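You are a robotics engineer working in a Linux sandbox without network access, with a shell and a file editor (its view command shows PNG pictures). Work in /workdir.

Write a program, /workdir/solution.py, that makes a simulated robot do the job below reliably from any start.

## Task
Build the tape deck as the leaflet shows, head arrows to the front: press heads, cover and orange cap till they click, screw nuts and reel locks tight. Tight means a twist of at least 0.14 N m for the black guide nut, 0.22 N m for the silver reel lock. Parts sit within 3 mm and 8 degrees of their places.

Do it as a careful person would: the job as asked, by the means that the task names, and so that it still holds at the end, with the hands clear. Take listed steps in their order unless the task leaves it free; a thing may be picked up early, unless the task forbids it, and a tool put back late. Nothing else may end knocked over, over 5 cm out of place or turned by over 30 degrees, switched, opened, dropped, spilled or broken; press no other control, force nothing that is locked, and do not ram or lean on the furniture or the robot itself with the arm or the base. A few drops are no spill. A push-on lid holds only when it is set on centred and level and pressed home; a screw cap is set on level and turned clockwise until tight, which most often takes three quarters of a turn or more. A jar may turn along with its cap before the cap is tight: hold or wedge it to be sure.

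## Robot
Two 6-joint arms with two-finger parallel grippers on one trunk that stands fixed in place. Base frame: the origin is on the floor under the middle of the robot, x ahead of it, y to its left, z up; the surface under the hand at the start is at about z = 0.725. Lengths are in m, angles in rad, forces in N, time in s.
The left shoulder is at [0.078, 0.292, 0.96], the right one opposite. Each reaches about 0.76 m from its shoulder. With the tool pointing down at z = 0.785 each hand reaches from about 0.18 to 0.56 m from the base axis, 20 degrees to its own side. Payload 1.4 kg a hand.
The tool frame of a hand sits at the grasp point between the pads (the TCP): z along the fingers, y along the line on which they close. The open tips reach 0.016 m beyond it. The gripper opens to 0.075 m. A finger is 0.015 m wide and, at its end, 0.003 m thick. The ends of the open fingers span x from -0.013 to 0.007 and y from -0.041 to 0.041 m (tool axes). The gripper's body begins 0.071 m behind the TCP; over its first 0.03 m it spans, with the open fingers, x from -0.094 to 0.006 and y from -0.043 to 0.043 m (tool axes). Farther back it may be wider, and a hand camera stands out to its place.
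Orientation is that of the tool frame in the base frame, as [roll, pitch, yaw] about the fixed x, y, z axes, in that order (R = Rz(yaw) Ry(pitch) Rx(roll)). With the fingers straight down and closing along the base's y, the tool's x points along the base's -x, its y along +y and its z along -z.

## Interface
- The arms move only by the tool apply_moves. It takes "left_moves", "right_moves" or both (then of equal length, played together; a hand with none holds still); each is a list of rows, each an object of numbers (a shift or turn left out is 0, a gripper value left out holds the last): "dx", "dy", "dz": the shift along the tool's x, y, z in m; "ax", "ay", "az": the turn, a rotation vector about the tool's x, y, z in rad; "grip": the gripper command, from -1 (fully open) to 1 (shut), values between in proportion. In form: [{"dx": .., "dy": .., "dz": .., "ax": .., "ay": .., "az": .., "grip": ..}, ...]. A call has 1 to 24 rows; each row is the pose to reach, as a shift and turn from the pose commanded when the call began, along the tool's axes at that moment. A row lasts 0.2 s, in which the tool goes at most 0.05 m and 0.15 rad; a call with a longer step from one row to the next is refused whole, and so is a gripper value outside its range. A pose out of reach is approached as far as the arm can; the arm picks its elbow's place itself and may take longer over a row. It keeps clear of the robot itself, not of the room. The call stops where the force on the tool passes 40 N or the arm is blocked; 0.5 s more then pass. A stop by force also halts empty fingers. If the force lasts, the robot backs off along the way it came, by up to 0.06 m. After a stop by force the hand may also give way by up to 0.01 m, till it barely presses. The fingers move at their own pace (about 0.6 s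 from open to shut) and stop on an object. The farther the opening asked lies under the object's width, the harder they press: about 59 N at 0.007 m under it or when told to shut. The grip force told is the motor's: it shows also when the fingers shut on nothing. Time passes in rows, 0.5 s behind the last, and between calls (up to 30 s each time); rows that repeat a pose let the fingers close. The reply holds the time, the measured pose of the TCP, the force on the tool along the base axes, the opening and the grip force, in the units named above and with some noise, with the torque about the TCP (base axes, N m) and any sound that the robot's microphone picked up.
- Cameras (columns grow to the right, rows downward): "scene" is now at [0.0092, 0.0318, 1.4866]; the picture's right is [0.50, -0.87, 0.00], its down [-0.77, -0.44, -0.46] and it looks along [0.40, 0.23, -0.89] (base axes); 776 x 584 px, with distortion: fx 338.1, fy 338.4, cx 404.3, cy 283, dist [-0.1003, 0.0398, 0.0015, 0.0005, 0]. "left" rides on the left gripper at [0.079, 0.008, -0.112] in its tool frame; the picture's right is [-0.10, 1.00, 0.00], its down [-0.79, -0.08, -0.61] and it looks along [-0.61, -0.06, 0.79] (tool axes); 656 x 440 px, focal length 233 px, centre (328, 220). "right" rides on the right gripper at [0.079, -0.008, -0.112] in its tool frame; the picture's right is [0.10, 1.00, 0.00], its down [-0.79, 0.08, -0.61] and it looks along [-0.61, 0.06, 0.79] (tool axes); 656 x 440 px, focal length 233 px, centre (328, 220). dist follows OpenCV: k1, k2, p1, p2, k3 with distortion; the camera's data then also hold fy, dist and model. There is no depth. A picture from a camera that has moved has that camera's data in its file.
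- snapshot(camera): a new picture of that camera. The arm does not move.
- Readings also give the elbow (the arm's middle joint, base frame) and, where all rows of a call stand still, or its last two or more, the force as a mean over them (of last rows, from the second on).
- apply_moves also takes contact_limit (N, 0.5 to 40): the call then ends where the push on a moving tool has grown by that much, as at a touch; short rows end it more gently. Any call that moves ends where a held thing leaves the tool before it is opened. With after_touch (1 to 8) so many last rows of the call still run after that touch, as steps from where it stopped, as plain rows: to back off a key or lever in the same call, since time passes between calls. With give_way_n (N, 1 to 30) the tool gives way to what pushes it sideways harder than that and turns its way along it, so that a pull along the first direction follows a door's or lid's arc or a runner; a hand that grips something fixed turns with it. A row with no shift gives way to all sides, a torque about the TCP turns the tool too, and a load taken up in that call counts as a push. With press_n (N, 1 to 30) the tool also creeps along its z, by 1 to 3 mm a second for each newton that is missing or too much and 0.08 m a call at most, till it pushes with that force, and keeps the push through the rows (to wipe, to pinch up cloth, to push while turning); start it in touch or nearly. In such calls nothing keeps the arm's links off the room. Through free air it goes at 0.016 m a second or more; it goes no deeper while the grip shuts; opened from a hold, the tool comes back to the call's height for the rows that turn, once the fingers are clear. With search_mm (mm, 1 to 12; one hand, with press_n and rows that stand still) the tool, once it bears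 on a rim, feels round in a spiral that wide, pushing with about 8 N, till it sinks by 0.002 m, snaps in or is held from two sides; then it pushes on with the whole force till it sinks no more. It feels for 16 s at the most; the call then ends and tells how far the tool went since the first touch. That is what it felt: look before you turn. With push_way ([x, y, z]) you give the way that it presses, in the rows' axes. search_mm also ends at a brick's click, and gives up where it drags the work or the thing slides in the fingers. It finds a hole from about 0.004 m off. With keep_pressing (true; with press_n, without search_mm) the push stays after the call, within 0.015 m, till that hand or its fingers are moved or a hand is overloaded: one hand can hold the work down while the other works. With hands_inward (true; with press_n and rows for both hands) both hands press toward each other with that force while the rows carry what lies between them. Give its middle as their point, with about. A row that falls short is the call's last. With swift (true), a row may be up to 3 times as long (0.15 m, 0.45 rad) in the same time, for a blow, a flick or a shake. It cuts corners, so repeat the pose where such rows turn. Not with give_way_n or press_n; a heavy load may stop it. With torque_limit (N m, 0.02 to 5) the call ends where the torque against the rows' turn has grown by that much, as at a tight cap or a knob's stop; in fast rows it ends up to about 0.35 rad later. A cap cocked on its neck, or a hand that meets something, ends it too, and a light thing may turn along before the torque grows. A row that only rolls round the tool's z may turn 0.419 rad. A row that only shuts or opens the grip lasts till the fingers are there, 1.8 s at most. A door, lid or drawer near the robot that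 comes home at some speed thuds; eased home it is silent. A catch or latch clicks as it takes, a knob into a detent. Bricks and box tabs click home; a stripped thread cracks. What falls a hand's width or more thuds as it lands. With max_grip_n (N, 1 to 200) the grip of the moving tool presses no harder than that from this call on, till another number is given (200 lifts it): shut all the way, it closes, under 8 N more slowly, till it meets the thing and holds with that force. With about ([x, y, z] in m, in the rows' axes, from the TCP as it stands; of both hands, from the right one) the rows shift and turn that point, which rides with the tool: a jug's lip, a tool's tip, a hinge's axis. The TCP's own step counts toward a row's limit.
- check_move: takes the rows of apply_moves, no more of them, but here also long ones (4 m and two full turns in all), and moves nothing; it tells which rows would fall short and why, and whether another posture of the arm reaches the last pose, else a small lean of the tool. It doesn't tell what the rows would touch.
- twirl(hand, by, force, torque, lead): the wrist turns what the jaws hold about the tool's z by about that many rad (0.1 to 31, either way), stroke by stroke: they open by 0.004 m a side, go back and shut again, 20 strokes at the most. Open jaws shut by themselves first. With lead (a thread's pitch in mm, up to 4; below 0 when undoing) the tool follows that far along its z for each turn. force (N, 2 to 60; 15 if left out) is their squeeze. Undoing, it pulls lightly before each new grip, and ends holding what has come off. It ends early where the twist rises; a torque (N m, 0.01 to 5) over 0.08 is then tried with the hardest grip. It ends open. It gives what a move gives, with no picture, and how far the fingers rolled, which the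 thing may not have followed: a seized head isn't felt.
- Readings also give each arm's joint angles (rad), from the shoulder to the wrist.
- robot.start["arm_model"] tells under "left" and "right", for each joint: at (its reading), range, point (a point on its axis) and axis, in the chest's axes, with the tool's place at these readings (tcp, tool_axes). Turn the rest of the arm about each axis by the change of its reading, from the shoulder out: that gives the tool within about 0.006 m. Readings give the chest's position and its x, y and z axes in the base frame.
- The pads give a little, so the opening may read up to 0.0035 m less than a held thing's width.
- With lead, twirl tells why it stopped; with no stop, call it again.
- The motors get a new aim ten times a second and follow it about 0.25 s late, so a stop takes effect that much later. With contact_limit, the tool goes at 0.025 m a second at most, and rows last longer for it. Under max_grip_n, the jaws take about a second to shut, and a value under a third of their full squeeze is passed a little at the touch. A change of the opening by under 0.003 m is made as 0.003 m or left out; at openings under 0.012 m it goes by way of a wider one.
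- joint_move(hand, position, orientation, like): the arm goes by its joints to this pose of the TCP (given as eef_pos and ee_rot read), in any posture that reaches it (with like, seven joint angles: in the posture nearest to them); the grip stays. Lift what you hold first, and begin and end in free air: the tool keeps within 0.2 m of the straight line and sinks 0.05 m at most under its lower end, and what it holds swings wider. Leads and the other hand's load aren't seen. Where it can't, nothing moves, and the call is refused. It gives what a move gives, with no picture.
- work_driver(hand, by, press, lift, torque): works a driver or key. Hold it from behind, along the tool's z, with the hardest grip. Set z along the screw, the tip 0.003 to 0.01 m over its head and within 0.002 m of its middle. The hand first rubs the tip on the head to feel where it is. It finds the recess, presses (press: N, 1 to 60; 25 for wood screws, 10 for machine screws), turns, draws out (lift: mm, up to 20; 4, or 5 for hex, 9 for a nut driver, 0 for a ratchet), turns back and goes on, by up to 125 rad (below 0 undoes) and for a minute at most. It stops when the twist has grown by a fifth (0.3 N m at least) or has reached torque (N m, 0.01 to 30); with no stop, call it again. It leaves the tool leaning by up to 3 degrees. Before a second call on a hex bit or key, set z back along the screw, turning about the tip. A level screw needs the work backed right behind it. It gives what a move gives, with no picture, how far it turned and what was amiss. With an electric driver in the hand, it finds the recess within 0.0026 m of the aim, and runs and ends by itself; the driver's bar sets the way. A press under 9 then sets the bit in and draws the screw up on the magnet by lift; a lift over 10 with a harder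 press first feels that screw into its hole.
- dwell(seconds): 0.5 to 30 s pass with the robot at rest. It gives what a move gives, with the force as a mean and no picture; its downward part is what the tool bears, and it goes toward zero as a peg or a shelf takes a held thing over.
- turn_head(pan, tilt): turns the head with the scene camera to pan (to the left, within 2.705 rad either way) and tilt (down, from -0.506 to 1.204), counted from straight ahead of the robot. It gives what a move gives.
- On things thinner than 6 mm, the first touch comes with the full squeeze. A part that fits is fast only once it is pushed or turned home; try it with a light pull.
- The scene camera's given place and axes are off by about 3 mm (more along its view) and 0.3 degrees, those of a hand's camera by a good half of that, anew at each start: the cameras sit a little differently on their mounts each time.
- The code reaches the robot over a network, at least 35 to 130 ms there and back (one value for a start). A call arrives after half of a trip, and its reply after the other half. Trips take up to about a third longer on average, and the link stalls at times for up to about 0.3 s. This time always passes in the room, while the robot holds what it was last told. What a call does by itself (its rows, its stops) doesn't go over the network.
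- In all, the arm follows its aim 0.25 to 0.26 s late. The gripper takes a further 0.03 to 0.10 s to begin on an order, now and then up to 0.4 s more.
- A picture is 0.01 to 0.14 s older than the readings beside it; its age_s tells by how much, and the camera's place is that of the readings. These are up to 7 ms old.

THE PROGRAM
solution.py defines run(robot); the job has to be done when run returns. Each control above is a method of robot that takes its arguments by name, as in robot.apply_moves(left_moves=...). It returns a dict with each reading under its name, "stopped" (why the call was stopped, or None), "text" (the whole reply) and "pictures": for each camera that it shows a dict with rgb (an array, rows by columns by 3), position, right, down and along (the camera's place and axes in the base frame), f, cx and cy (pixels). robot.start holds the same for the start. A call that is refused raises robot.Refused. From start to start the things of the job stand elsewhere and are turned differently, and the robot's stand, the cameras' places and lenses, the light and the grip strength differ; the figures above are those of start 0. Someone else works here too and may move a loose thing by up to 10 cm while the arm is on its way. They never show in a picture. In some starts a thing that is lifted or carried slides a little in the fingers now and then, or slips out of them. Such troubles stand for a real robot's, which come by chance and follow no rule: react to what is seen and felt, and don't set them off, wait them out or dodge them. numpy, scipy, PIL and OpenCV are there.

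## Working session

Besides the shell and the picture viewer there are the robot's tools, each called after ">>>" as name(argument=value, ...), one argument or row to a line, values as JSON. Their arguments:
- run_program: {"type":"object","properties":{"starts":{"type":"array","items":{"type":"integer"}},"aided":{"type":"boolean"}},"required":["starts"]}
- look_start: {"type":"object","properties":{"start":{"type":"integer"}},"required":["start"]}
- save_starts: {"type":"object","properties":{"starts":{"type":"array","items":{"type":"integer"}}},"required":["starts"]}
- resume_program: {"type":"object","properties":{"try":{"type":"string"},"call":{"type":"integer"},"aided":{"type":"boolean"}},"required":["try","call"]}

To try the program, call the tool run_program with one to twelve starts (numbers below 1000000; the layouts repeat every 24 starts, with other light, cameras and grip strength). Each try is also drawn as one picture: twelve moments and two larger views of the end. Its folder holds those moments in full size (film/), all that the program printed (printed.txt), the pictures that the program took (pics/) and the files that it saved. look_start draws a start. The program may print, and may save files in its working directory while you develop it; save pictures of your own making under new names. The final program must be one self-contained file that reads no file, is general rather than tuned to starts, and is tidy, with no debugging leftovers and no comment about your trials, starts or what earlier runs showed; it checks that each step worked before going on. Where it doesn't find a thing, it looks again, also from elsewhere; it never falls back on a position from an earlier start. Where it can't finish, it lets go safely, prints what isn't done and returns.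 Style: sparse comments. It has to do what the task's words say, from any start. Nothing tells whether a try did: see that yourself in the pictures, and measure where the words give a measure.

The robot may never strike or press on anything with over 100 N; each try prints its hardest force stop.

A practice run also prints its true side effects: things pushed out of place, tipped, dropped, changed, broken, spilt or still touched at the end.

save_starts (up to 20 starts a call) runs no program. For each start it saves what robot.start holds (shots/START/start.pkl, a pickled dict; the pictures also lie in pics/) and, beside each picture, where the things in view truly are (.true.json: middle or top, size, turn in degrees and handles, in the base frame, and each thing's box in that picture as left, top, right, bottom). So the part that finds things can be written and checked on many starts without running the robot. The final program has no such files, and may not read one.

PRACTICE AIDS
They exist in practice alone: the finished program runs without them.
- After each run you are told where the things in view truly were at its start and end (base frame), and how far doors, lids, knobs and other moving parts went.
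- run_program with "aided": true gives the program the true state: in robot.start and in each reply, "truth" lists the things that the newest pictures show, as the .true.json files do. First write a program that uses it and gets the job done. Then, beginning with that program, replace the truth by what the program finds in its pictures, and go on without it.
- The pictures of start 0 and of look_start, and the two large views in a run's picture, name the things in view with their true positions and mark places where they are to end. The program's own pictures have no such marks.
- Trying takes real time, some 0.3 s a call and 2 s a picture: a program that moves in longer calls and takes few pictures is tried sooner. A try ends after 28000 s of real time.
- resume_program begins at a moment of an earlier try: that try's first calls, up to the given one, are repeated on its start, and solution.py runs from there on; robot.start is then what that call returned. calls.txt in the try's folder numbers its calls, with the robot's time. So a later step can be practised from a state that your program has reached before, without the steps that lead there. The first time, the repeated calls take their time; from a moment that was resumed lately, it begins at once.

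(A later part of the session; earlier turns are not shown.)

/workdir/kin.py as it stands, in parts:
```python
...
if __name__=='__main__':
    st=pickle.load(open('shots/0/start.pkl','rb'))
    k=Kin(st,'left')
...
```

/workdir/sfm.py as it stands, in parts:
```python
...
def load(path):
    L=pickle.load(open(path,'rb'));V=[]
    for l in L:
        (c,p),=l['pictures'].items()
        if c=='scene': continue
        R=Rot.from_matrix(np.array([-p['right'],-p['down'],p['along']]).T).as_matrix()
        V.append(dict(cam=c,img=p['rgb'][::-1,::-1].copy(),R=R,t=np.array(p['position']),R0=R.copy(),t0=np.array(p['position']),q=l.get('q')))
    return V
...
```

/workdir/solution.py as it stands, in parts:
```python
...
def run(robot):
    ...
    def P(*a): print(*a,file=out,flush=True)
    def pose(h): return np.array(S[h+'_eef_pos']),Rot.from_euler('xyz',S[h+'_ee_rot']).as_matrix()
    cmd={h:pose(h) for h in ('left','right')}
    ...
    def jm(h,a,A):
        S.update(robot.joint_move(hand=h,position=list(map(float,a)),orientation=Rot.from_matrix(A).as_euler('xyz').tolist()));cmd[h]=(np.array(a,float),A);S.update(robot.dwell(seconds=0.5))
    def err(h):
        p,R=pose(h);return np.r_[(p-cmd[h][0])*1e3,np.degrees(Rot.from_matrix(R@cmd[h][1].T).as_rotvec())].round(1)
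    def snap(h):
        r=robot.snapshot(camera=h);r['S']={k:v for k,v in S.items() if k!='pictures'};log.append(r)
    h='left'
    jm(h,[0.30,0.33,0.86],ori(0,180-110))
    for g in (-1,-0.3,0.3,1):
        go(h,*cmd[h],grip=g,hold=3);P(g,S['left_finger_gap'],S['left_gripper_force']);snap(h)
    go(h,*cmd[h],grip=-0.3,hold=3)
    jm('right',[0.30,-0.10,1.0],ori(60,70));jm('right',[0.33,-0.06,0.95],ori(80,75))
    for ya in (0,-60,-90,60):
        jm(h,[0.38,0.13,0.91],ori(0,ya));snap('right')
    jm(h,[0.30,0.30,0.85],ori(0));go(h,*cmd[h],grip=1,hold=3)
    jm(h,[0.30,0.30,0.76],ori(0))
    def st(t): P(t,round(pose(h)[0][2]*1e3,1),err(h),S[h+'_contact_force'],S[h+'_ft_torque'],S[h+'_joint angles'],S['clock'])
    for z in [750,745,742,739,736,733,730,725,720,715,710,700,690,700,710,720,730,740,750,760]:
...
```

```bash
mkdir -p /workdir/src; cd /workdir; cat > src/10_base.py <<'E'
"""Builds the tape deck. Lengths are in mm, angles in rad, poses are 4x4 matrices in the base frame."""
import cv2
import numpy as np
from scipy.ndimage import gaussian_filter1d
from scipy.spatial import ConvexHull
from scipy.spatial.transform import Rotation

DEG = np.pi / 180
UP = np.array([0., 0., 1.])
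TABLE_Z, BOARD_Z, DECK_Z = 725., 737., 792.


class Trouble(Exception):
    pass


# ---------------------------------------------------------------- geometry

def frame(at=(0, 0, 0), turn=(0, 0, 0)):
    T = np.eye(4)
    T[:3, :3] = cv2.Rodrigues(np.array(turn, float))[0]
    T[:3, 3] = at
    return T


def spin(angle, at=(0, 0, 0)):
    return frame(at, (0, 0, angle))


def inv(T):
    return np.linalg.inv(T)


def put(T, points):
    return np.asarray(points, float) @ T[:3, :3].T + T[:3, 3]


def twist(A, B):
    """Shift and turn from pose A to pose B, in the axes they are given in."""
    return np.r_[B[:3, 3] - A[:3, 3], Rotation.from_matrix(B[:3, :3] @ A[:3, :3].T).as_rotvec()]


def nudge(T, step):
    moved = frame(T[:3, 3] + step[:3], step[3:])
    moved[:3, :3] = moved[:3, :3] @ T[:3, :3]
    return moved


def lift(T, height):
    return frame((0, 0, height)) @ T


def swing(T, centre, turn):
    return frame(centre, turn) @ frame(-np.asarray(centre)) @ T


def norm(v):
    return np.linalg.norm(v, axis=-1)


def wrap(angle):
    return (angle + np.pi) % (2 * np.pi) - np.pi


def yaw_of(T):
    return np.arctan2(T[1, 0], T[0, 0])


def tilt_of(T):
    return np.arccos(np.clip(T[2, 2], -1, 1))


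def circle(n):
    a = (np.arange(n) + .5) * 2 * np.pi / n
    return np.c_[np.cos(a), np.sin(a), np.zeros(n)]


def corners(xs, ys, zs):
    return np.array([(x, y, z) for x in xs for y in ys for z in zs], float)


class Solids:
    """Convex pieces, as bounding planes and as points on their edges."""
    FACES = 20

    def __init__(self, planes=None, points=None):
        self.planes = np.zeros((0, self.FACES, 4)) if planes is None else planes
        self.points = np.zeros((0, 3)) if points is None else points

    @classmethod
    def hull(cls, points):
        points = np.asarray(points, float)
        planes = np.unique(ConvexHull(points).equations.round(4), axis=0)
        on = np.abs(points @ planes[:, :3].T + planes[:, 3]) < .05
        outline = [points]
        for i, j in zip(*np.nonzero(np.triu(on.astype(int) @ on.T >= 2, 1))):
            outline.append(np.linspace(points[i], points[j], int(norm(points[i] - points[j]) / 14) + 2)[1:-1])
        return cls(np.resize(planes, (1, cls.FACES, 4)), np.vstack(outline))

    def __add__(self, other):
        return Solids(np.concatenate([self.planes, other.planes]), np.vstack([self.points, other.points]))

    def at(self, T):
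        return Solids(self.planes @ inv(T), put(T, self.points))

    def distance(self, points):
        if not len(self.planes) or not len(points):
            return np.inf
        return (self.planes[..., :3] @ points.T + self.planes[..., 3:]).max(1).min()

    def clearance(self, other):
        return min(self.distance(other.points), other.distance(self.points))

    def hides(self, eye, points, margin):
        start = (self.planes[..., :3] @ eye + self.planes[..., 3] - margin)[..., None]
        slope = self.planes[..., :3] @ (points - eye).T + 1e-9
        cut = -start / slope
        enter = np.where(slope < 0, cut, 0).max(1)
        return (enter < np.minimum(np.where(slope > 0, cut, 1).min(1), 1)).any(0)

E
cat > src/20_models.py <<'E'

# ---------------------------------------------------------------- shapes

# How the colour changes across an edge, from its outer to its inner side.
ANY = np.zeros(3)
BRIGHT = np.array([.3, .5, .2])
DARK = -BRIGHT
WARM = np.array([1., 0., -1.])
RED = np.array([1., -1., 0.])


class Shape:
    """Solids, and the edges by which a camera finds them (rows: point, tangent, outward, tint, spread)."""

    def __init__(self):
        self.solids = Solids()
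        self.edges = np.zeros((0, 13))
        self.drums = []
        self.words = []

    @staticmethod
    def rows(points, tangent, out, tint, spread):
        n = len(points)
        return np.column_stack([points] + [np.broadcast_to(v, (n, 3)) for v in (tangent, out, tint)]
                               + [np.full(n, spread)])

    @classmethod
    def stretch(cls, a, b, out, tint, spread, n):
        a, b = np.array(a, float), np.array(b, float)
        return cls.rows(a + (np.arange(n)[:, None] + .5) / n * (b - a), (b - a) / norm(b - a), out, tint, spread)

    def line(self, a, b, out, tint, n, spread=1.):
        self.edges = np.vstack([self.edges, self.stretch(a, b, out, tint, spread, n)])

    def outline(self, points, z, tint, step, spread=1.):
        """A closed polygon, counter-clockwise."""
        points = np.c_[points, np.full(len(points), z)]
        for a, b in zip(points, np.roll(points, -1, 0)):
            along = (b - a) / norm(b - a)
            self.line(a + along, b - along, np.cross(along, UP), tint, max(1, round(norm(b - a) / step)), spread)

    def ring(self, r, z, tint, at=(0, 0), n=32, spread=1.):
        out = circle(n)
        self.edges = np.vstack([self.edges, self.rows(r * out + (*at, z), np.cross(UP, out), out, tint, spread)])

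    def drum(self, r, low, high, sides=None, at=(0, 0)):
        self.solids += Solids.hull(np.vstack([r * circle(16) + (*at, z) for z in (low, high)]))
        if sides is not None:
            self.drums.append((np.array([*at, 0.]), r, low, high, sides))

    def block(self, xs, ys, zs):
        self.solids += Solids.hull(corners(xs, ys, zs))

    def seen_from(self, eye):
        edges = [self.edges]
        for centre, r, low, high, tint in self.drums:
            d = (eye - centre)[:2]
            if norm(d) > max(1.2 * r, .25 * (eye[2] - high)):
                for side in (1, -1):
                    a = np.arctan2(d[1], d[0]) + side * np.arccos(r / norm(d))
                    out = np.array([np.cos(a), np.sin(a), 0])
                    foot = centre + r * out
                    edges.append(self.stretch(foot + (low + 1.5) * UP, foot + (high - 1.5) * UP, out, tint, 1.3,
                                              max(2, round((high - low) / 3.5))))
        return np.vstack(edges)


def rectangle(x0, x1, y0, y1):
    return [(x0, y0), (x1, y0), (x1, y1), (x0, y1)]


# Places on the deck: x to the right and y to the back as seen from its front, z up from its top.
PEGS = [(-60, -68), (-30, -68), (0, -68)]
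COVER_PINS = [(-79, -68), (19, -68)]
CAPSTAN, PINCH_PIN = (56, -56), (64, -84)
POSTS = [(-130, -70), (130, -70)]
SPINDLES = [(-83, 47), (83, 47)]


def deck_shape():
    s = Shape()
    s.block((-173, 173), (-122, 120.4), (BOARD_Z - DECK_Z, 0))
    s.line((-160, -113.2, 0), (160, -113.2, 0), (0, -1, 0), WARM, 40)
    s.line((-160, -109, 0), (160, -109, 0), (0, 1, 0), WARM, 40)
    s.line((-160, 120.4, 0), (160, 120.4, 0), (0, 1, 0), ANY, 30, 1.5)
    for side in (1, -1):
        s.line((165 * side, -105, 0), (165 * side, 115, 0), (-side, 0, 0), WARM, 30, 1.5)
    for at in SPINDLES:
        s.drum(29.8, 0, 11, at=at)
        s.ring(29.8, 0, DARK, at, 36)
        s.ring(29.8, 11, DARK, at, 36)
        s.drum(3.8, 11, 38, ANY, at)
    for at in POSTS:
        s.drum(2.9, 0, 34.4, ANY, at)
    s.block((-85.6, 25.8), (-86.8, -49.2), (0, 5.3))
    s.outline(rectangle(-85.6, 25.8, -86.8, -49.2), 5.3, BRIGHT, 5, 1.5)
    for x, y in PEGS:
        s.block((x - 4.9, x + 4.9), (y - 5.9, y + 5.9), (5.3, 11.5))
        s.outline(rectangle(x - 4.9, x + 4.9, y - 5.9, y + 5.9), 11.5, ANY, 3.5)
    for at in COVER_PINS:
        s.drum(2.45, 5.3, 14.4, ANY, at)
    s.drum(9.7, 0, 5.3, at=CAPSTAN)
    s.ring(9.7, 5.2, WARM, CAPSTAN, 20)
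    s.drum(2.9, 5.3, 29.2, ANY, CAPSTAN)
    s.block((57, 102), (-90, -76), (0, 7))
    s.drum(2.9, 7, 31.3, ANY, PINCH_PIN)
    # lettering: its centre of brightness and half size
    s.words = [(-96.25, -26.7, 18, 7), (99.6, -26.9, 21, 7), (-60, -95.9, 15, 6.5), (-30.75, -95.8, 11, 6.5),
               (-.7, -95.8, 13, 6.5), (1.4, 105.8, 21, 9)]
    return s


DECK = deck_shape()

FINGER = [(-7.5, 0, 16), (7, 0, 16), (-7.5, 3, 16), (7, 3, 16), (7, 0, -57), (7, 20, -57), (7, 20, -48),
          (-55, 0, -32), (-78, 0, -45), (-78, 0, -57), (-78, 20, -57), (-78, 20, -48)]
FINGERS = [Solids.hull(np.array(FINGER) * (1, side, 1)) for side in (1, -1)]
PALM = Solids.hull(corners((-94, 6), (-46, 46), (-100, -57))) + Solids.hull(corners((-74, -14), (-30, 30), (-240, -100)))
CAMERA_BOX = Solids.hull(corners((0, 98), (-22, 22), (-135, -105)))


def gripper(opening):
    return FINGERS[0].at(frame((0, opening / 2, 0))) + FINGERS[1].at(frame((0, -opening / 2, 0))) + PALM

E
cat > src/30_vision.py <<'E'

# ---------------------------------------------------------------- vision

def lens_pose(picture):
    axes = np.column_stack([picture[k] for k in ("right", "down", "along")])
    return frame(np.array(picture["position"]) * 1e3, Rotation.from_matrix(axes).as_rotvec())


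class View:
    """A picture without distortion, and the camera's pose."""

    def __init__(self, picture, pose=None):
        self.f = picture["f"]
        self.centre = np.array([picture["cx"], picture["cy"]]) - .5
        self.rgb = np.float32(picture["rgb"])
        if np.any(picture.get("dist", 0)):
            lens = np.array([[self.f, 0, self.centre[0]], [0, self.f, self.centre[1]], [0, 0, 1]])
            real = lens.copy()
            real[1, 1] = picture.get("fy", self.f)
            self.rgb = cv2.undistort(self.rgb, real, np.array(picture["dist"]), None, lens)
        self.pose = lens_pose(picture) if pose is None else pose

    def project(self, T, points):
        """Pixels and camera coordinates of points given in the frame T."""
        local = put(inv(self.pose) @ T, points)
        return local[..., :2] / np.maximum(local[..., 2:], 5) * self.f + self.centre, local

    def sample(self, pixels, image=None, how=cv2.INTER_CUBIC):
        pixels = np.float32(pixels)
        return cv2.remap(self.rgb if image is None else image, pixels[..., 0], pixels[..., 1], how,
                         borderMode=cv2.BORDER_REPLICATE)

    def shows(self, T, points, blockers):
        pixels, local = self.project(T, points)
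        inside = (local[:, 2] > 20) & (pixels > 4).all(1) & (pixels < np.array(self.rgb.shape[1::-1]) - 5).all(1)
        inside[inside] = ~blockers.hides(self.pose[:3, 3], put(T, points[inside]), 1.5)
        return inside

    def visible_edges(self, shape, T, blockers):
        eye = put(inv(T), self.pose[:3, 3])
        edges = shape.seen_from(eye)
        edges = edges[self.shows(T, edges[:, :3], blockers)]
        return edges[~shape.solids.hides(eye, edges[:, :3], -.35)]

    def match_edges(self, edges, T, reach):
        """For each edge point: the pixel where the picture has that edge, its normal, and a weight."""
        at = self.project(T, edges[:, :3])[0]
        along = self.project(T, edges[:, :3] + .1 * edges[:, 3:6])[0] - at
        along /= norm(along)[:, None] + 1e-12
        normal = along[:, ::-1] * (1, -1)
        normal *= np.sign(((self.project(T, edges[:, :3] + .1 * edges[:, 6:9])[0] - at) * normal).sum(1))[:, None]
        steps = np.arange(-reach - 2, reach + 2.1, .5)
        across = at[:, None] + steps[:, None] * normal[:, None]
        profile = sum(self.sample(across + k * along[:, None]) for k in (-.8, 0, .8)) / 3
        slope = 2 * gaussian_filter1d(profile, 1.4, axis=1, order=1)
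        tint = edges[:, None, 9:12]
        response = np.where(tint.any(2), -(slope * tint).sum(2), norm(slope) / 1.7)
        best = (response * np.exp(-.5 * (steps / reach) ** 2))[:, 3:-3].argmax(1) + 3
        before, peak, after = (response[np.arange(len(best)), best + k] for k in (-1, 0, 1))
        fine = np.clip(.5 * (before - after) / np.minimum(before - 2 * peak + after, -1e-6), -1, 1)
        found = (peak > 1.5) & (np.abs(steps[best]) < reach)
        spread = edges[:, 12] * np.hypot(1, 6 / np.maximum(peak, 1))
        return edges[:, :3], at + normal * (steps[best] + fine / 2)[:, None], normal, found / spread ** 2

    def match_words(self, words, T):
        matches = []
        for x, y, a, b in words:
            patch = np.stack(np.meshgrid(np.arange(x - a, x + a + .1, .5), np.arange(y - b, y + b + .1, .5), 0), -1)
            patch = patch[:, :, 0]
            light = self.sample(self.project(T, patch)[0]) @ BRIGHT
            ink = np.maximum(light - 1.15 * np.percentile(light, 30, axis=0).mean(), 0)
            if ink.max() > 15:
                pixel = self.project(T, (patch * ink[..., None]).sum((0, 1)) / ink.sum())[0]
                matches.append(([(x, y, 0)] * 2, [pixel] * 2, np.eye(2), [6., 6.]))
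        return matches

    def fit(self, shape, prior, doubt, blockers, reaches=(6, 4, 3, 2), start=None):
        """Pulls the shape's pose onto the picture's edges; doubt is the prior pose's covariance."""
        T = prior if start is None else start
        firmness = np.linalg.inv(doubt)
        for k, reach in enumerate(reaches):
            if k % 2 == 0:
                edges = self.visible_edges(shape, T, blockers)
                words = [(x, y, a, b) for x, y, a, b in shape.words if self.shows(
                    T, corners((x - a, x, x + a), (y - b, y + b), [0]), blockers + shape.solids.at(lift(T, -2))).all()]
            if len(edges) < 8:
                return Fit(prior, doubt, 0, 0)
            matches = [self.match_edges(edges, T, reach)] + self.match_words(words, T)
            points, pixels, normals, trust = (np.concatenate(column) for column in zip(*matches))
            for _ in range(3):
                at, local = self.project(T, points)
                depth = np.maximum(local[:, 2], 5)
                pull = np.c_[normals, -(normals * local[:, :2]).sum(1) / depth] * (self.f / depth)[:, None]
                pull = pull @ self.pose[:3, :3].T
                jacobian = np.c_[pull, np.cross(points @ T[:3, :3].T, pull)]
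                miss = ((at - pixels) * normals).sum(1)
                weighted = jacobian.T * (trust / (1 + (4 * miss / reach) ** 2))
                information = weighted @ jacobian + firmness
                T = nudge(T, -np.linalg.solve(information, weighted @ miss + firmness @ twist(prior, T)))
        hits = int(((trust > 0) & (np.abs(miss) < .8)).sum())
        return Fit(T, np.linalg.inv(information), hits, hits / len(miss))


class Fit:
    def __init__(self, pose, doubt, hits, share):
        self.pose, self.doubt, self.hits, self.share = pose, doubt, hits, share


def spread(shift, turn):
    return np.diag(np.r_[np.broadcast_to(shift, 3), np.broadcast_to(turn, 3) * DEG] ** 2)

E
cat > src/40_arm.py <<'E'

# ---------------------------------------------------------------- arm

DOWN = frame(turn=(0, np.pi, 0))
LINKS = np.array([(0, 0, 0), (20, 0, 0), (0, 0, 264), (245, 0, 60), (0, 0, -74), (0, 0, 0)], float)
AXES = np.eye(3)[[2, 1, 1, 1, 0, 2]]
WRIST = np.array([-44, 0, -166.3])
LOWEST = np.array([-2.5, -1.5, -1.33, -3.1, -1.5, -2.06])
HIGHEST = np.array([2.5, 2.05, 1.48, -.035, 1.5, 2.06])


def tool_turn(heading, pitch):
    """Fingers down, then leaning towards the heading; they close across it."""
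    return spin(heading) @ frame(turn=(0, -pitch, 0)) @ DOWN


class Linkage:
    def __init__(self, side):
        self.base = np.array([60., 300. if side == "left" else -300., 960.])

    def joints(self, q):
        T, frames = frame(self.base), []
        for link, axis, angle in zip(LINKS, AXES, q):
            T = T @ frame(link, axis * angle)
            frames.append(T)
        return frames

    def forward(self, q):
        return self.joints(q)[-1] @ frame(WRIST) @ DOWN

    def jacobian(self, q, point):
        frames = np.array(self.joints(q))
        axes = np.einsum("nij,nj->ni", frames[:, :3, :3], AXES)
        return np.c_[np.cross(axes, point - frames[:, :3, 3]), axes].T

    def angles(self, T):
        R = T[:3, :3] @ DOWN[:3, :3]
        wrist = T[:3, 3] - R @ WRIST - self.base
        turn = np.arctan2(wrist[1], wrist[0])
        R = spin(-turn)[:3, :3] @ R
        pitch = np.arctan2(R[0, 2], R[2, 2])
        out = norm(wrist[:2]) - LINKS[1, 0] - LINKS[4, 2] * np.sin(pitch)
        up = wrist[2] - LINKS[4, 2] * np.cos(pitch)
        upper, fore = norm(LINKS[2:4])
        bend = np.arccos(np.clip((out ** 2 + up ** 2 - upper ** 2 - fore ** 2) / (2 * upper * fore), -1, 1))
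        shoulder = np.arctan2(out, up) - np.arctan2(fore * np.sin(bend), upper + fore * np.cos(bend))
        elbow = bend - np.arctan2(LINKS[3, 0], LINKS[3, 2])
        return np.array([turn, shoulder, elbow, pitch - shoulder - elbow, -np.arcsin(R[1, 2]),
                         np.arctan2(R[1, 0], R[1, 1])])


def leeway(q):
    """How far the joints are from their limits; a straight elbow counts sooner."""
    return min((q - LOWEST - (0, 0, .25, 0, 0, 0)).min(), (HIGHEST - q).min())

E
cat > build.sh <<'E'
#!/bin/bash
cd /workdir; cat src/[0-9]*.py > core.py
if [ -n "$1" ]; then cat core.py dev/rec.py dev/$1.py > solution.py; else cp core.py solution.py; fi
python -c "import ast;ast.parse(open('solution.py').read())"
E
chmod +x build.sh; mkdir -p dev; cat src/[0-9]*.py > core.py; head -30 runs/007_start7/out.txt | cut -c1-220; cat > t1.py <<'E'
from core import *
import pickle,re
np.set_printoptions(suppress=True,precision=3,linewidth=160)
L=Linkage('left')
st=pickle.load(open('shots/0/start.pkl','rb'))
for h in('left','right'):
    T=frame(np.array(st[h+'_eef_pos'])*1e3,Rotation.from_euler('xyz',st[h+'_ee_rot']).as_rotvec());k=Linkage(h);q=k.angles(T);print(q+[0,0,np.pi/2,np.pi/2,np.pi/2,0],st[h+'_joint angles'],twist(k.forward(q),T))
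X=[];Y=[]
for l in open('runs/007_start7/out.txt'):
    m=re.match(r'(\d+) [\d.]+ \[(.*?)\] \[(.*?)\] \[(.*?)\] \[(.*?)\]',l)
    if not m: continue
    z=float(m[1]);e,F,M,qq=[np.array(m[i].replace(',',' ').split(),float) for i in(2,3,4,5)]
    A=frame((300,300,z))@DOWN;e[3:]*=DEG;T=nudge(A,e);q=L.angles(T);dq=q-L.angles(A)
    tau=L.jacobian(q,T[:3,3]).T@np.r_[F/1e3,M];X.append(dq);Y.append(tau);print(z,dq/DEG,tau)
X=np.array(X);Y=np.array(Y);print([np.polyfit(X[:,i],Y[:,i],1) for i in range(6)])
E
python t1.py
```

```text
!! None {'left_mean force': [0.04, 0.52, 0.83], 'right_mean force': [0.06, 0.04, 0.24]}
-1 0.075 0.0
!! None {'left_mean force': [0.1, 0.25, 1.16], 'right_mean force': [0.07, -0.03, 0.09]}
-0.3 0.0489 0.1
!! None {'left_mean force': [-0.52, 0.03, 0.63], 'right_mean force': [0.09, -0.06, 0.08]}
0.3 0.0261 0.1
!! None {'left_mean force': [2.2, 0.79, 0.11], 'right_mean force': [0.0, 0.08, 0.08]}
1 0.0 45.2
!! None {'left_mean force': [-0.62, 0.22, -0.03], 'right_mean force': [0.03, -0.18, 0.04]}
!! None {'left_mean force': [1.58, -0.69, -0.09], 'right_mean force': [-0.45, 0.13, 1.57]}
!! None {'left_mean force': [-0.03, -0.67, 1.8], 'right_mean force': [-0.48, -0.06, 1.69]}
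750 752.1 [ 0.6  0.1  2.1  0.2 -0.1  0.1] [-0.3, -0.8, 0.6] [0.02, 0.07, 0.04] [0.002, 0.457, 0.0, 2.299, 0.384, 1.574, 0.003] 33.8
!! None {'left_mean force': [-1.12, -0.31, 1.74], 'right_mean force': [-0.43, -0.27, 1.64]}
745 746.7 [ 1.3 -0.1  1.7  0.2 -0.1  0.1] [0.3, -0.9, 0.6] [0.02, 0.05, -0.01] [0.002, 0.476, 0.0, 2.3, 0.363, 1.574, 0.002] 35.0
!! None {'left_mean force': [0.27, -0.71, 2.02], 'right_mean force': [-0.76, -0.1, 1.01]}
742 743.4 [ 1.3  0.3  1.4  0.2 -0.1  0.1] [-0.9, -0.3, 1.2] [0.02, 0.01, 0.0] [0.0, 0.489, 0.0, 2.3, 0.349, 1.574, 0.002] 36.5
!! None {'left_mean force': [-0.33, -0.04, 2.69], 'right_mean force': [-0.59, 0.08, 1.36]}
739 740.1 [ 1.2 -0.1  1.1  0.2 -0.1 -0. ] [0.2, -0.3, 1.6] [-0.02, -0.02, -0.01] [0.002, 0.501, 0.0, 2.302, 0.337, 1.574, 0.002] 37.8
!! None {'left_mean force': [-0.35, -0.94, 4.68], 'right_mean force': [-0.35, -0.2, 1.55]}
736 739.8 [ 1.4  0.3  3.8  0.2 -0.1  0.1] [-0.1, 0.0, 4.1] [0.07, 0.01, 0.0] [0.0, 0.501, 0.0, 2.302, 0.335, 1.574, 0.002] 39.0
!! None {'left_mean force': [-2.71, -0.83, 6.9], 'right_mean force': [-0.51, 0.06, 1.64]}
733 739.4 [ 1.6  0.2  6.4  0.2 -0.2 -0. ] [-2.5, -0.9, 6.4] [0.02, -0.06, -0.01] [0.002, 0.503, 0.0, 2.302, 0.335, 1.574, 0.002] 40.2
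!! None {'left_mean force': [-3.02, -0.19, 10.26], 'right_mean force': [-0.83, 0.2, 1.33]}
730 739.1 [ 1.7  0.   9.1  0.2 -0.1 -0. ] [-2.0, -0.1, 8.9] [0.03, -0.04, -0.01] [0.002, 0.506, 0.0, 2.3, 0.335, 1.574, 0.002] 41.5
!! None {'left_mean force': [-3.66, -0.74, 15.45], 'right_mean force': [-0.58, -0.27, 0.93]}
725 738.4 [ 1.5  0.3 13.4  0.2 -0.1 -0. ] [-3.5, 0.1, 14.1] [0.02, -0.05, 0.0] [0.0, 0.508, 0.0, 2.3, 0.333, 1.574, 0.002] 42.8
!! None {'left_mean force': [-6.63, 0.0, 20.18], 'right_mean force': [-0.41, 0.2, 1.51]}
720 737.9 [ 1.5  0.3 17.9  0.2 -0.  -0. ] [-5.9, -0.2, 19.8] [-0.04, -1.22, -0.03] [0.0, 0.511, 0.0, 2.299, 0.333, 1.574, 0.002] 44.0
!! None {'left_mean force': [-8.41, -0.98, 26.21], 'right_mean force': [-0.73, -0.21, 1.4]}
715 737.5 [ 1.6  0.2 22.5  0.1  0.1  0. ] [-9.0, -0.3, 25.5] [-0.13, -1.83, 0.03] [0.0, 0.513, 0.0, 2.299, 0.332, 1.573, 0.002] 45.2
[-0.401  0.046  1.563  1.526  1.575  0.399] [0.4, 0.045, 0.0, 1.564, 1.527, 1.574, 0.4] [0. 0. 0. 0. 0. 0.]
[ 0.586  0.348  1.432  1.361  1.566 -0.583] [0.586, 0.349, 0.0, 1.431, 1.361, 1.574, 0.581] [-0.  0. -0. -0.  0.  0.]
750.0 [-0.081 -0.409 -0.113  0.423  0.2    0.181] [-0.152 -0.     0.14   0.168 -0.113  0.075]
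745.0 [-0.121 -0.237 -0.273  0.411  0.2    0.221] [-0.227 -0.147 -0.145  0.004 -0.129  0.029]
742.0 [-0.041 -0.182 -0.261  0.343  0.2    0.141] [-0.072 -0.061  0.298  0.279 -0.029  0.013]
739.0 [-0.137 -0.138 -0.225  0.263  0.2    0.137] [-0.082 -0.418 -0.262  0.001 -0.069  0.003]
736.0 [-0.041 -0.674 -0.323  0.897  0.2    0.141] [ 0.    -0.876 -0.331  0.213  0.072 -0.001]
733.0 [-0.077 -1.265 -0.303  1.369  0.2    0.076] [-0.227 -0.927  0.465  0.817 -0.127  0.029]
730.0 [-0.117 -1.752 -0.465  2.117  0.2    0.116] [-0.034 -1.571  0.028  0.829  0.017 -0.007]
725.0 [-0.056 -2.701 -0.438  3.039  0.2    0.056] [ 0.025 -2.398  0.219  1.406  0.044 -0.006]
720.0 [-0.056 -3.605 -0.55   4.155  0.2    0.056] [-0.077 -4.295 -0.382  1.069 -0.062 -0.02 ]
715.0 [-0.018 -4.528 -0.665  5.293  0.1    0.018] [-0.041 -5.478 -0.102  1.465 -0.173  0.044]
710.0 [-0.058 -5.51  -0.566  6.176  0.1    0.058] [-0.115 -6.833 -0.219  1.522 -0.322  0.058]
700.0 [ 0.222 -8.106 -0.901  9.907  0.103 -0.221] [-0.065 -1.366 -0.584 -0.017 -0.076  0.048]
690.0 [  0.006 -10.241  -0.475  11.416   0.101  -0.106] [ 0.094 -3.825 -0.335  0.689 -0.194  0.006]
700.0 [ 0.147 -8.226 -0.739  9.664  0.102 -0.246] [ 0.015 -2.283 -1.181 -0.219 -0.051 -0.015]
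710.0 [ 0.147 -6.346 -0.928  8.173  0.103 -0.246] [-0.048 -0.033 -0.64  -0.473 -0.069  0.068]
720.0 [ 0.031 -6.163 -1.032  7.994  0.102 -0.23 ] [-0.036  0.735  0.414 -0.134 -0.004 -0.064]
730.0 [ 0.187 -5.971 -1.347  8.417  0.105 -0.286] [-0.059 -0.091 -0.351 -0.235 -0.034 -0.001]
740.0 [ 0.207 -5.692 -1.686  8.477  0.105 -0.306] [ 0.019  0.12   0.315  0.161  0.044 -0.038]
750.0 [ 0.071 -5.646 -2.088  8.634  0.103 -0.27 ] [ 0.131  0.081  0.087  0.034  0.114 -0.096]
760.0 [ 0.111 -5.142 -2.446  8.487  0.103 -0.31 ] [ 0.057  0.223 -0.025 -0.187  0.042  0.001]
[array([19.908, -0.05 ]), array([ 9.771, -0.768]), array([-1.74 , -0.153]), array([-2.26 ,  0.578]), array([14.447, -0.093]), array([4.998, 0.011])]
```

```bash
cd /workdir; cat >> src/40_arm.py <<'E'

class Calibration:
    """Kalman filter for what lies between the motors' readings and the true poses of the hand and the deck."""
    OFFSET, PLAY, SHIFT, MOUNT, DECK = slice(0, 6), slice(6, 12), slice(12, 15), slice(15, 21), slice(21, 27)
    PLAY_SIZE = np.array([.2, .08, .08, .15, .2, .2]) * DEG

    def __init__(self, linkage, mount):
        self.linkage, self.mount = linkage, mount
        self.deck = np.eye(4)
        self.x = np.zeros(27)
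        self.forget()

    def forget(self):
        self.P = np.diag(np.r_[np.array([1.2, 1.2, 1.2, 2.5, 2.5, 2.5]) * DEG, self.PLAY_SIZE, [6] * 3,
                               [1.2] * 3, [.2 * DEG] * 3, 4, 4, .3, np.array([.3, .3, 1]) * DEG] ** 2)

    def error(self):
        return self.x[self.OFFSET] + self.x[self.PLAY]

    def tool(self, q):
        return frame(self.x[self.SHIFT]) @ self.linkage.forward(q + self.error())

    def lens(self):
        return self.mount @ frame(*self.x[self.MOUNT].reshape(2, 3))

    def camera(self, q):
        return self.tool(q) @ self.lens()

    def reading(self, T):
        return self.linkage.angles(frame(-self.x[self.SHIFT]) @ T) - self.error()

    def moved(self, travel):
        keep = np.ones(27)
        keep[self.PLAY] = np.exp(-norm(travel) / .3)
        keep[6] *= np.exp(-abs(travel[0]) / .02)
        self.x *= keep
        self.P *= np.outer(keep, keep)
        self.P[self.PLAY, self.PLAY] += np.diag(self.PLAY_SIZE ** 2 * (1 - keep[self.PLAY] ** 2))

    def sensitivity(self, q):
        """How the deck would seem to move in the picture with each unknown."""
        camera, origin = self.camera(q), self.deck[:3, 3]
        R = camera[:3, :3]
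        joints = self.linkage.jacobian(q + self.error(), origin - self.x[self.SHIFT])
        mount = np.block([[R, np.cross(R.T, origin - camera[:3, 3]).T], [np.zeros((3, 3)), R]])
        return np.c_[-joints, -joints, -np.eye(6)[:, :3], -mount, np.eye(6)]

    def doubt(self, q):
        H = self.sensitivity(q)
        return H @ self.P @ H.T + spread(.1, .02)

    def update(self, q, fit):
        doubt = self.doubt(q)
        gain = self.P @ self.sensitivity(q).T @ np.linalg.inv(doubt)
        self.x += gain @ twist(self.deck, fit.pose)
        self.P -= gain @ (doubt - fit.doubt) @ gain.T
        self.deck = nudge(self.deck, self.x[self.DECK])
        self.x[self.DECK] = 0


class Arm:
    def __init__(self, robot, side):
        self.robot, self.side = robot, side
        self.linkage = Linkage(side)
        self.aim = self.read_pose(robot.start)
        self.q = self.linkage.angles(self.aim)
        self.calibration = Calibration(self.linkage, inv(self.aim) @ lens_pose(robot.start["pictures"][side]))
        self.trim = np.zeros(6)
        self.goal = self.pose
        self.read(robot.start)

    def read_pose(self, reply):
        turn = Rotation.from_euler("xyz", reply[self.side + "_ee_rot"])
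        return frame(np.array(reply[self.side + "_eef_pos"]) * 1e3, turn.as_rotvec())

    def read(self, reply):
        q = self.linkage.angles(self.read_pose(reply))
        self.calibration.moved(q - self.q)
        self.q, self.reply = q, reply
        self.opening = reply[self.side + "_finger_gap"] * 1e3
        self.force = np.array(reply.get(self.side + "_mean force", reply[self.side + "_contact_force"]))
        return reply

    @property
    def pose(self):
        return self.calibration.tool(self.q)

    def resync(self):
        """Takes the measured pose for the commanded one, after a call that has moved the latter."""
        self.aim, self.goal, self.trim = self.linkage.forward(self.q), self.pose, np.zeros(6)

    def bearing(self, point):
        return np.arctan2(*(point - self.linkage.base)[1::-1])

    def solve(self, T):
        """Joint readings for the pose; the tool leans outwards as far as it must."""
        axis = spin(self.bearing(T[:3, 3]))[:3, 1]
        for lean in np.arange(0, 70, 1.) * DEG:
            q = self.calibration.reading(swing(T, T[:3, 3], -lean * axis))
            if leeway(q) > 0:
                return q
        raise Trouble("a pose is out of reach")

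    def play(self, path, opening=None, **options):
        """Sends the arm through these joint readings; tells why it stopped early, if it did."""
        poses, before = [], self.linkage.angles(self.aim)
        for q in path:
            q = np.clip(q + self.trim, LOWEST + (0, 0, .06, 0, 0, 0), HIGHEST - .005)
            step = twist(self.linkage.forward(before), self.linkage.forward(q))
            n = int(max(norm(step[:3]) / 44, norm(step[3:]) / .135)) + 1
            poses += [self.linkage.forward(before + (q - before) * k / n) for k in range(1, n + 1)]
            before = q
        for first in range(0, len(poses), 24):
            steps = [twist(np.eye(4), inv(self.aim) @ T) / (1e3, 1e3, 1e3, 1, 1, 1) for T in poses[first:first + 24]]
            rows = [dict(zip(("dx", "dy", "dz", "ax", "ay", "az"), step.tolist())) for step in steps]
            if opening is not None:
                rows = [dict(row, grip=float(np.clip(1 - opening / 37.5, -1, 1))) for row in rows]
            self.aim = poses[first:first + 24][-1]
            stopped = self.read(self.robot.apply_moves(**{self.side + "_moves": rows}, **options))["stopped"]
            if stopped:
                self.resync()
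                return stopped

    def line(self, A, B, pace):
        step = twist(A, B)
        n = int(max(norm(step[:3]) / pace, norm(step[3:]) / .12)) + 1
        return [self.solve(nudge(A, step * k / n)) for k in range(1, n + 1)]

    def glide(self, T, pace=20, rest=0, **options):
        path = self.line(self.goal, T, pace)
        self.goal = T
        return self.play(path + path[-1:] * rest, **options)

    def travel(self, T, height, **options):
        """Up to the height, across by the joints, and down to the pose."""
        start, end = (lift(A, max(0, height - A[2, 3])) for A in (self.goal, T))
        a, b = self.solve(start), self.solve(end)
        across = []
        n = int(max(np.abs(b - a).max() / .11, norm(end[:3, 3] - start[:3, 3]) / 35)) + 1
        for share in np.arange(1, n + 1) / n:
            A = self.calibration.tool(a + (b - a) * share)
            across.append(self.solve(lift(A, max(0, height - A[2, 3]))))
        path = self.line(self.goal, start, 25) + across + self.line(end, T, 25)
        self.goal, self.trim = T, np.zeros(6)
        return self.play(path + path[-1:], **options)

    def settle(self, T, within=.5, tries=5):
        """Works against the joints' friction until the readings say the tool is there."""
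        self.goal = T
        for _ in range(tries):
            miss = twist(self.pose, T)
            if norm(miss[:3]) < within and norm(miss[3:]) < within * DEG:
                break
            q = self.solve(T)
            before = self.linkage.angles(self.aim) - self.q
            self.trim = np.clip(before, -.03, .03)
            stopped = self.play([q])
            if stopped:
                return stopped

    def grip(self, opening, **options):
        return self.play([self.linkage.angles(self.aim) - self.trim] * 2, opening, **options)

    def snapshot(self):
        picture = self.robot.snapshot(camera=self.side)["pictures"][self.side]
        q = self.linkage.angles(lens_pose(picture) @ inv(self.calibration.mount))
        self.calibration.moved(q - self.q)
        self.q = q
        return View(picture, self.calibration.camera(q))

E
cat >> src/20_models.py <<'E'

def round_shape(r, height, tint=ANY, hole=None):
    s = Shape()
    s.drum(r, 0, height, tint)
    s.ring(r, 0, tint)
    s.ring(r, height, tint)
    if hole:
        s.ring(hole, height, DARK, n=16)
    return s


def reel_shape():
    s = Shape()
    s.drum(63.5, 0, 12)
    s.ring(63.5, 12, ANY, n=80)
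    s.drum(15, 12, 22, DARK)
    s.ring(15, 12, DARK)
    s.ring(15, 22, DARK)
    return s


def box_shape(a, b, height):
    s = Shape()
    s.block((-a, a), (-b, b), (0, height))
    s.outline(rectangle(-a, a, -b, b), height, ANY, 3)
    return s


class Kind:
    """A sort of part. Its frame lies in the middle of its foot, with the deck's axes once it is in place."""

    def __init__(self, name, shape, width, height, tips, turns=None):
        self.name, self.shape, self.width, self.height = name, shape, width, height
        self.tips = tips    # how far above the foot the fingertips stay
        self.turns = turns  # the headings it can be gripped from; any if it is round


ERASE, RECORD, PLAYBACK = (Kind(name, box_shape(9, 11, 21), 18, 21, 9, (90, -90))
                           for name in ("black erase head", "red record head", "green playback head"))
COVER = Kind("head cover", box_shape(55, 18, 28), 36, 28, 15, (0, 180))
SLEEVE = Kind("capstan sleeve", round_shape(6, 22, ANY, 3.5), 12, 22, 8)
PINCH = Kind("rubber pinch roller", round_shape(14, 14, DARK), 28, 14, 3)
CAP = Kind("orange roller cap", round_shape(10, 12, RED), 20, 12, 3)
SPACER = Kind("brass spacer", round_shape(7, 10, ANY, 3.5), 14, 10, 2)
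ROLLER = Kind("guide roller", round_shape(13, 16, ANY, 3.7), 26, 16, 1.5)
NUT = Kind("black guide nut", round_shape(13, 13, DARK), 26, 13, 3)
SILVER_REEL, GOLD_REEL = (Kind(name, reel_shape(), 30, 22, 13.5) for name in ("full silver reel", "empty gold reel"))
LOCK = Kind("silver reel lock", round_shape(16, 14), 32, 14, 3)


class Step:
    """A part's place on the deck: its foot's height there, and the top of the pin that takes it."""

    def __init__(self, kind, at, seat, pin, fixing=None, torque=0):
        self.kind, self.seat, self.pin, self.fixing, self.torque = kind, frame((*at, seat)), pin - seat, fixing, torque


LEAFLET = ([Step(kind, at, 5.3, 11.5, "click") for kind, at in zip((ERASE, RECORD, PLAYBACK), PEGS)]
           + [Step(COVER, np.mean(COVER_PINS, 0), 5.3, 14.4, "click"),
              Step(SLEEVE, CAPSTAN, 5.3, 29.2), Step(PINCH, PINCH_PIN, 8, 31.3), Step(CAP, PINCH_PIN, 23, 31.3, "click")]
           + [Step(SPACER, at, 0, 34.4) for at in POSTS] + [Step(ROLLER, at, 10, 34.4) for at in POSTS]
           + [Step(NUT, at, 26, 34.4, "screw", .14) for at in POSTS]
           + [Step(kind, at, 11, 38) for kind, at in zip((SILVER_REEL, GOLD_REEL), SPINDLES)]
           + [Step(LOCK, at, 33, 38, "screw", .22) for at in SPINDLES])

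E
cat > dev/rec.py <<'E'

# ---- dev recording
import pickle as _pk, time as _time
np.set_printoptions(suppress=True, precision=2, linewidth=220)
_out = open('out.txt', 'w')
LOG = []
class Rec:
    def __init__(s, robot):
        s.r = robot; s.start = robot.start; s.Refused = robot.Refused; s.n = 0; s.truth = {}; s.calls = []; s.last = None; s.pic = None
        s.note(robot.start)
    def note(s, r):
        if 'truth' in r and r['truth']: s.things = r['truth']
    def __getattr__(s, k):
        f = getattr(s.r, k)
        def g(**kw):
            r = f(**kw); s.n += 1; s.note(r)
            s.calls.append((s.n, k, kw, {a: b for a, b in r.items() if a not in ('pictures', 'truth')}))
            if k == 'snapshot':
                p = r['pictures'][kw['camera']]; s.pic = dict({a: b for a, b in p.items() if a != 'rgb'}, n=s.n, cam=kw['camera'])
            else:
                ex = {a: b for a, b in r.items() if a not in s.start and 'joints allow' not in a and 'mean force' not in a and a != 'truth'}
                if ex or r.get('stopped'): P('   !!', k, r.get('stopped'), ex)
            return r
        return g
R_ = None
def P(*a): print(R_.n if R_ else 0, *[round(float(x), 2) if isinstance(x, (float, np.floating)) else x for x in a], file=_out, flush=True)
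def dump():
    _pk.dump(dict(log=LOG, calls=R_.calls, start={k: v for k, v in R_.start.items() if k != 'pictures'}), open('log.pkl', 'wb'))
E
cat > dev/exp1.py <<'E'

def truth_pose(t):
    return spin(t['yaw'] * DEG, (t['centre'][0] * 1e3, t['centre'][1] * 1e3, t['foot_top_z'][0] * 1e3))
def grasp(kind, heading, pitch):
    return frame((0, 0, kind.tips + 6 * np.cos(pitch) + 7.5 * abs(np.sin(pitch)))) @ tool_turn(heading, pitch) @ frame((0, 0, -10))
def coarse(view, T):
    f = cv2.GaussianBlur(view.rgb, (0, 0), 1.5); s = f.sum(2) + 20
    blue = np.clip((f[..., 2] - f[..., 0]) / s * 25 + .6, 0, 1) * np.clip(1.5 - (f[..., 1] - f[..., 2]) / s * 30, 0, 1) * np.clip((s - 110) / 40, 0, 1)
    org = np.clip(((f[..., 0] - f[..., 1]) / s - .12) * 10, 0, 1); dark = np.clip((190 - s) / 60, 0, 1)
    O = np.array([(x, 126, 0) for x in range(-160, 161, 20)] + [(s * 171, y, 0) for s in (1, -1) for y in range(-110, 120, 15)])
    I = np.array([(x, 115, 0) for x in range(-160, 161, 20)] + [(s * 160, y, 0) for s in (1, -1) for y in range(-100, 120, 15)])
    S = np.array([(x, -111, 0) for x in range(-160, 161, 10)]); K = np.vstack([24 * circle(12) + (*a, 6) for a in SPINDLES])
    g = np.radians(np.arange(-8, 8.1, 1)); w = corners(g, g, g); Q = Rotation.from_rotvec(w).as_matrix(); sc = 0
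    for Pp, im, k in [(I, blue, 1), (O, blue, -1), (S, org, 1.5), (K, dark, 1)]:
        Y = (put(T, Pp) - view.pose[:3, 3]) @ Q.transpose(0, 2, 1) @ view.pose[:3, :3]; uv = Y[..., :2] / np.maximum(Y[..., 2:], 5) * view.f + view.centre
        sc = sc + k * view.sample(uv, im, cv2.INTER_LINEAR).sum(1)
    return [swing(T, view.pose[:3, 3], w[i]) for i in np.argsort(-sc)[:12:2]]
def run(robot):
    global R_
    R_ = robot = Rec(robot)
    try: exp(robot)
    except Exception:
        import traceback; P(traceback.format_exc()); print(traceback.format_exc()[-600:])
    dump()
def exp(robot):
    L, R = Arm(robot, 'left'), Arm(robot, 'right'); cal = L.calibration
    for a, s in ((L, 1), (R, -1)):
        a.play([np.array([s * 1.3, -.2, 0, -.5, 0, 0])]); a.goal = a.pose
    robot.snapshot(camera='scene'); things = list(robot.things); LOG.append(dict(tag='scene', pic=robot.pic, truth=things))
    d = [t for t in things if 'deck' in t['name']][0]; TD = truth_pose(d); TD[2, 3] = DECK_Z; cal.deck = TD.copy(); cal.P[21:, 21:] *= 1e-4
    loose = [[t['name'], truth_pose(t)] for t in things if 'deck' not in t['name']]
    placed = []; held = [None]
    kinds = {s.kind.name: s.kind for s in LEAFLET}
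    def look(tag, first=False, **kw):
        v = L.snapshot(); B = gripper(L.opening).at(L.pose)
        for k, T in placed: B = B + k.shape.solids.at(cal.deck @ T)
        if held[0]: B = B + held[0][0].shape.solids.at(L.pose @ held[0][1])
        if first: f = max((v.fit(DECK, cal.deck, cal.doubt(L.q), B, (10, 6, 4, 3, 2, 2), T) for T in coarse(v, cal.deck)), key=lambda f: f.hits)
        else: f = v.fit(DECK, cal.deck, cal.doubt(L.q), B)
        before = L.pose; seen = f.pose @ inv(cal.deck); cam0 = v.pose
        if f.hits > 25 and f.share > .5: cal.update(L.q, f)
        if first: cal.forget(); cal.P[21:, 21:] *= 1e-4
        P('  look', tag, f.hits, f.share, twist(before, L.pose) / [1, 1, 1, DEG, DEG, DEG])
        LOG.append(dict(tag=tag, pic=robot.pic, truth=robot.things, q=L.q, tool=L.pose, cam=cal.camera(L.q), deck=cal.deck, opening=L.opening, hits=f.hits, share=f.share, aim=L.aim, placed=[(k.name, T) for k, T in placed], **kw))
        return v
    def near(name, p):
        c = [t for t in robot.things if t['name'] == name]
        return min(c, key=lambda t: norm(np.array(t['centre']) * 1e3 - p)) if c else None
    def tr(name, T):
        t = near(name, T[:3, 3])
        return None if t is None else np.r_[np.array(t['centre']) * 1e3 - put(T, [0, 0, kinds[name].height / 2]), wrap(t['yaw'] * DEG - yaw_of(T)) / DEG, t['tilt']]
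    c = TD[:3, 3]
    for i, (dx, dy, z, h, p) in enumerate([(-90, 0, 960, 0, 10), (-80, 60, 900, -50, 5), (-80, -60, 900, 50, 10), (-20, 0, 900, 0, 30)]):
        L.travel(frame((c[0] + dx, c[1] + dy, z)) @ tool_turn(h * DEG, p * DEG), 900); look('deck', i == 0)
    for dy in (300, -280):
        for x in (300, 440):
            p = np.array([x, c[1] + dy, 930]); L.travel(frame(p) @ tool_turn(L.bearing(p), 0), 900); look('survey')
    P('cal', cal.x[:6] / DEG, cal.x[12:18])
    for si, step in enumerate(LEAFLET):
        kind = step.kind; seat = cal.deck @ step.seat
        it = min([l for l in loose if l[0] == kind.name], key=lambda l: norm(l[1][:3, 3] - seat[:3, 3])); loose.remove(it); T = it[1]
        obst = DECK.solids.at(cal.deck)
        for k, A in placed: obst = obst + k.shape.solids.at(cal.deck @ A)
        for n, A in loose: obst = obst + kinds[n].shape.solids.at(A)
        def cost(A, op, up):
            q = [cal.reading(lift(A, z)) for z in (0, up)]; lw = min(map(leeway, q))
            if lw < .08: return 1e9
            cl = (gripper(op) + CAMERA_BOX).at(A).clearance(obst)
            return 1e9 if cl < .5 else 30 / cl + 3 / lw + 4 * abs(q[0][5]) + 10 * abs(q[0][4])
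        best = (1e8, None)
        for pitch in np.arange(0, 46, 5) * DEG:
            if kind.turns:
                for h in kind.turns:
                    G = grasp(kind, h * DEG, pitch); cc = cost(T @ G, kind.width + 16, 10) + cost(seat @ G, kind.width + 5, step.pin + 6) + pitch / DEG
                    if cc < best[0]: best = (cc, T @ G, seat @ G, pitch)
            else:
                def side(A, op, up): return min(((cost(A @ G, op, up), A @ G) for G in (grasp(kind, L.bearing(A[:3, 3]) - yaw_of(A) + h * DEG, pitch) for h in range(-105, 106, 15))), key=lambda x: x[0])
                a, b = side(T, kind.width + 16, 10), side(seat, kind.width + 6, step.pin + 6); cc = a[0] + b[0] + pitch / DEG
                if cc < best[0]: best = (cc, a[1], b[1], pitch)
        if best[1] is None: P('NO PLAN', kind.name); continue
        _, A, B, pitch = best
        P('==', si, kind.name, 'cost', best[0], 'pitch', pitch / DEG, cal.reading(A) / DEG, cal.reading(B) / DEG)
        L.travel(lift(A, 70), 885, opening=kind.width + 18); look('above', kind=kind.name)
        t = near(kind.name, T[:3, 3])
        if t: T2 = truth_pose(t); P('  moved', twist(T, T2)); A = (T2 @ inv(T) if kind.turns else frame(T2[:3, 3] - T[:3, 3])) @ A; T = T2
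        L.glide(lift(A, 25)); L.settle(lift(A, 25), 1); look('close', kind=kind.name)
        L.glide(lift(A, 4), 10); L.settle(A, .7); P('  at', twist(L.pose, A), L.force); look('at', kind=kind.name)
        L.grip(0); P('  gripped', L.opening, L.reply['left_gripper_force'], twist(L.pose, A)); G = inv(L.pose) @ T; G[1, 3] -= put(G, [0, 0, kind.tips + 6])[1]; held[0] = (kind, G)
        look('gripped', kind=kind.name); P('  truth', tr(kind.name, L.pose @ G))
        H = lift(B, step.pin + 12); L.travel(H, 885 if kind.height < 22 or kind is SLEEVE else 890); L.settle(H, 1)
        off = np.zeros(3)
        for up in (12, 4, 2.5):
            for k in range(1 if up > 10 else 2):
                H = frame(off) @ lift(B, step.pin + up); L.settle(H, .4); look('hover', kind=kind.name, step=si)
                e = tr(kind.name, L.pose @ G); P('  truth-model', e, 'tool', twist(H, L.pose)[:3])
                if e is not None:
                    want = -e[:3] - (put(B @ G, [0, 0, 0]) - seat[:3, 3]); off = want if up > 10 else (off + want) / 2
        B = frame(off) @ B
        L.settle(lift(B, step.pin + 2), .35); P('  start', twist(lift(B, step.pin + 2), L.pose)[:3], L.force)
        z = step.pin + 2; deep = 0
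        while True:
            z -= 3 if deep < 4 else 8
            st = L.glide(lift(B, z), 3, rest=2); e = twist(B, L.pose); deep = e[2] - z
            P('  down', z, e / [1, 1, 1, DEG, DEG, DEG], L.force, L.opening)
            snd = 'click' in L.reply['text']
            if st or snd or deep > (70 if step.fixing == 'click' else 9) or L.force[2] > 34: break
        look('down', kind=kind.name, step=si); P('  truth-seat', tr(kind.name, seat))
        if e[2] > step.pin - 2.5 and step.fixing != 'screw':
            L.glide(lift(B, e[2] - 1), 10)
            w = L.aim[:3, :3].T @ -UP
            L.play([L.linkage.angles(L.aim) - L.trim] * 4, press_n=25 if step.fixing else 8, search_mm=5, push_way=w.tolist()); P('  SEARCH', L.reply['text'][-300:], twist(B, L.pose), L.force); L.resync()
            look('searched', kind=kind.name, step=si); P('  truth-seat', tr(kind.name, seat))
        if step.fixing == 'screw':
            L.glide(lift(B, e[2] - 3), 10)
            if pitch == 0:
                for k in range(3):
                    r = L.read(robot.twirl(hand='left', by=8, force=15, torque=step.torque + .04, lead=1.0)); P('  TWIRL', r['text'][:900]); L.resync()
                    look('twirled', kind=kind.name, step=si); P('  truth-seat', tr(kind.name, seat), twist(B, L.pose))
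        else:
            now = L.pose; L.glide(lift(B, twist(B, now)[2]), 10)
        L.grip(kind.width + 6); held[0] = None; placed.append((kind, step.seat))
        L.glide(lift(L.goal, 45), 15, rest=1); look('after', kind=kind.name, step=si); P('  FINAL', kind.name, tr(kind.name, seat))
    L.travel(frame((400, 300, 950)) @ tool_turn(0, .2), 900); look('end')
E
./build.sh exp1; python -c "
import core"
```

```text
(no output)
```

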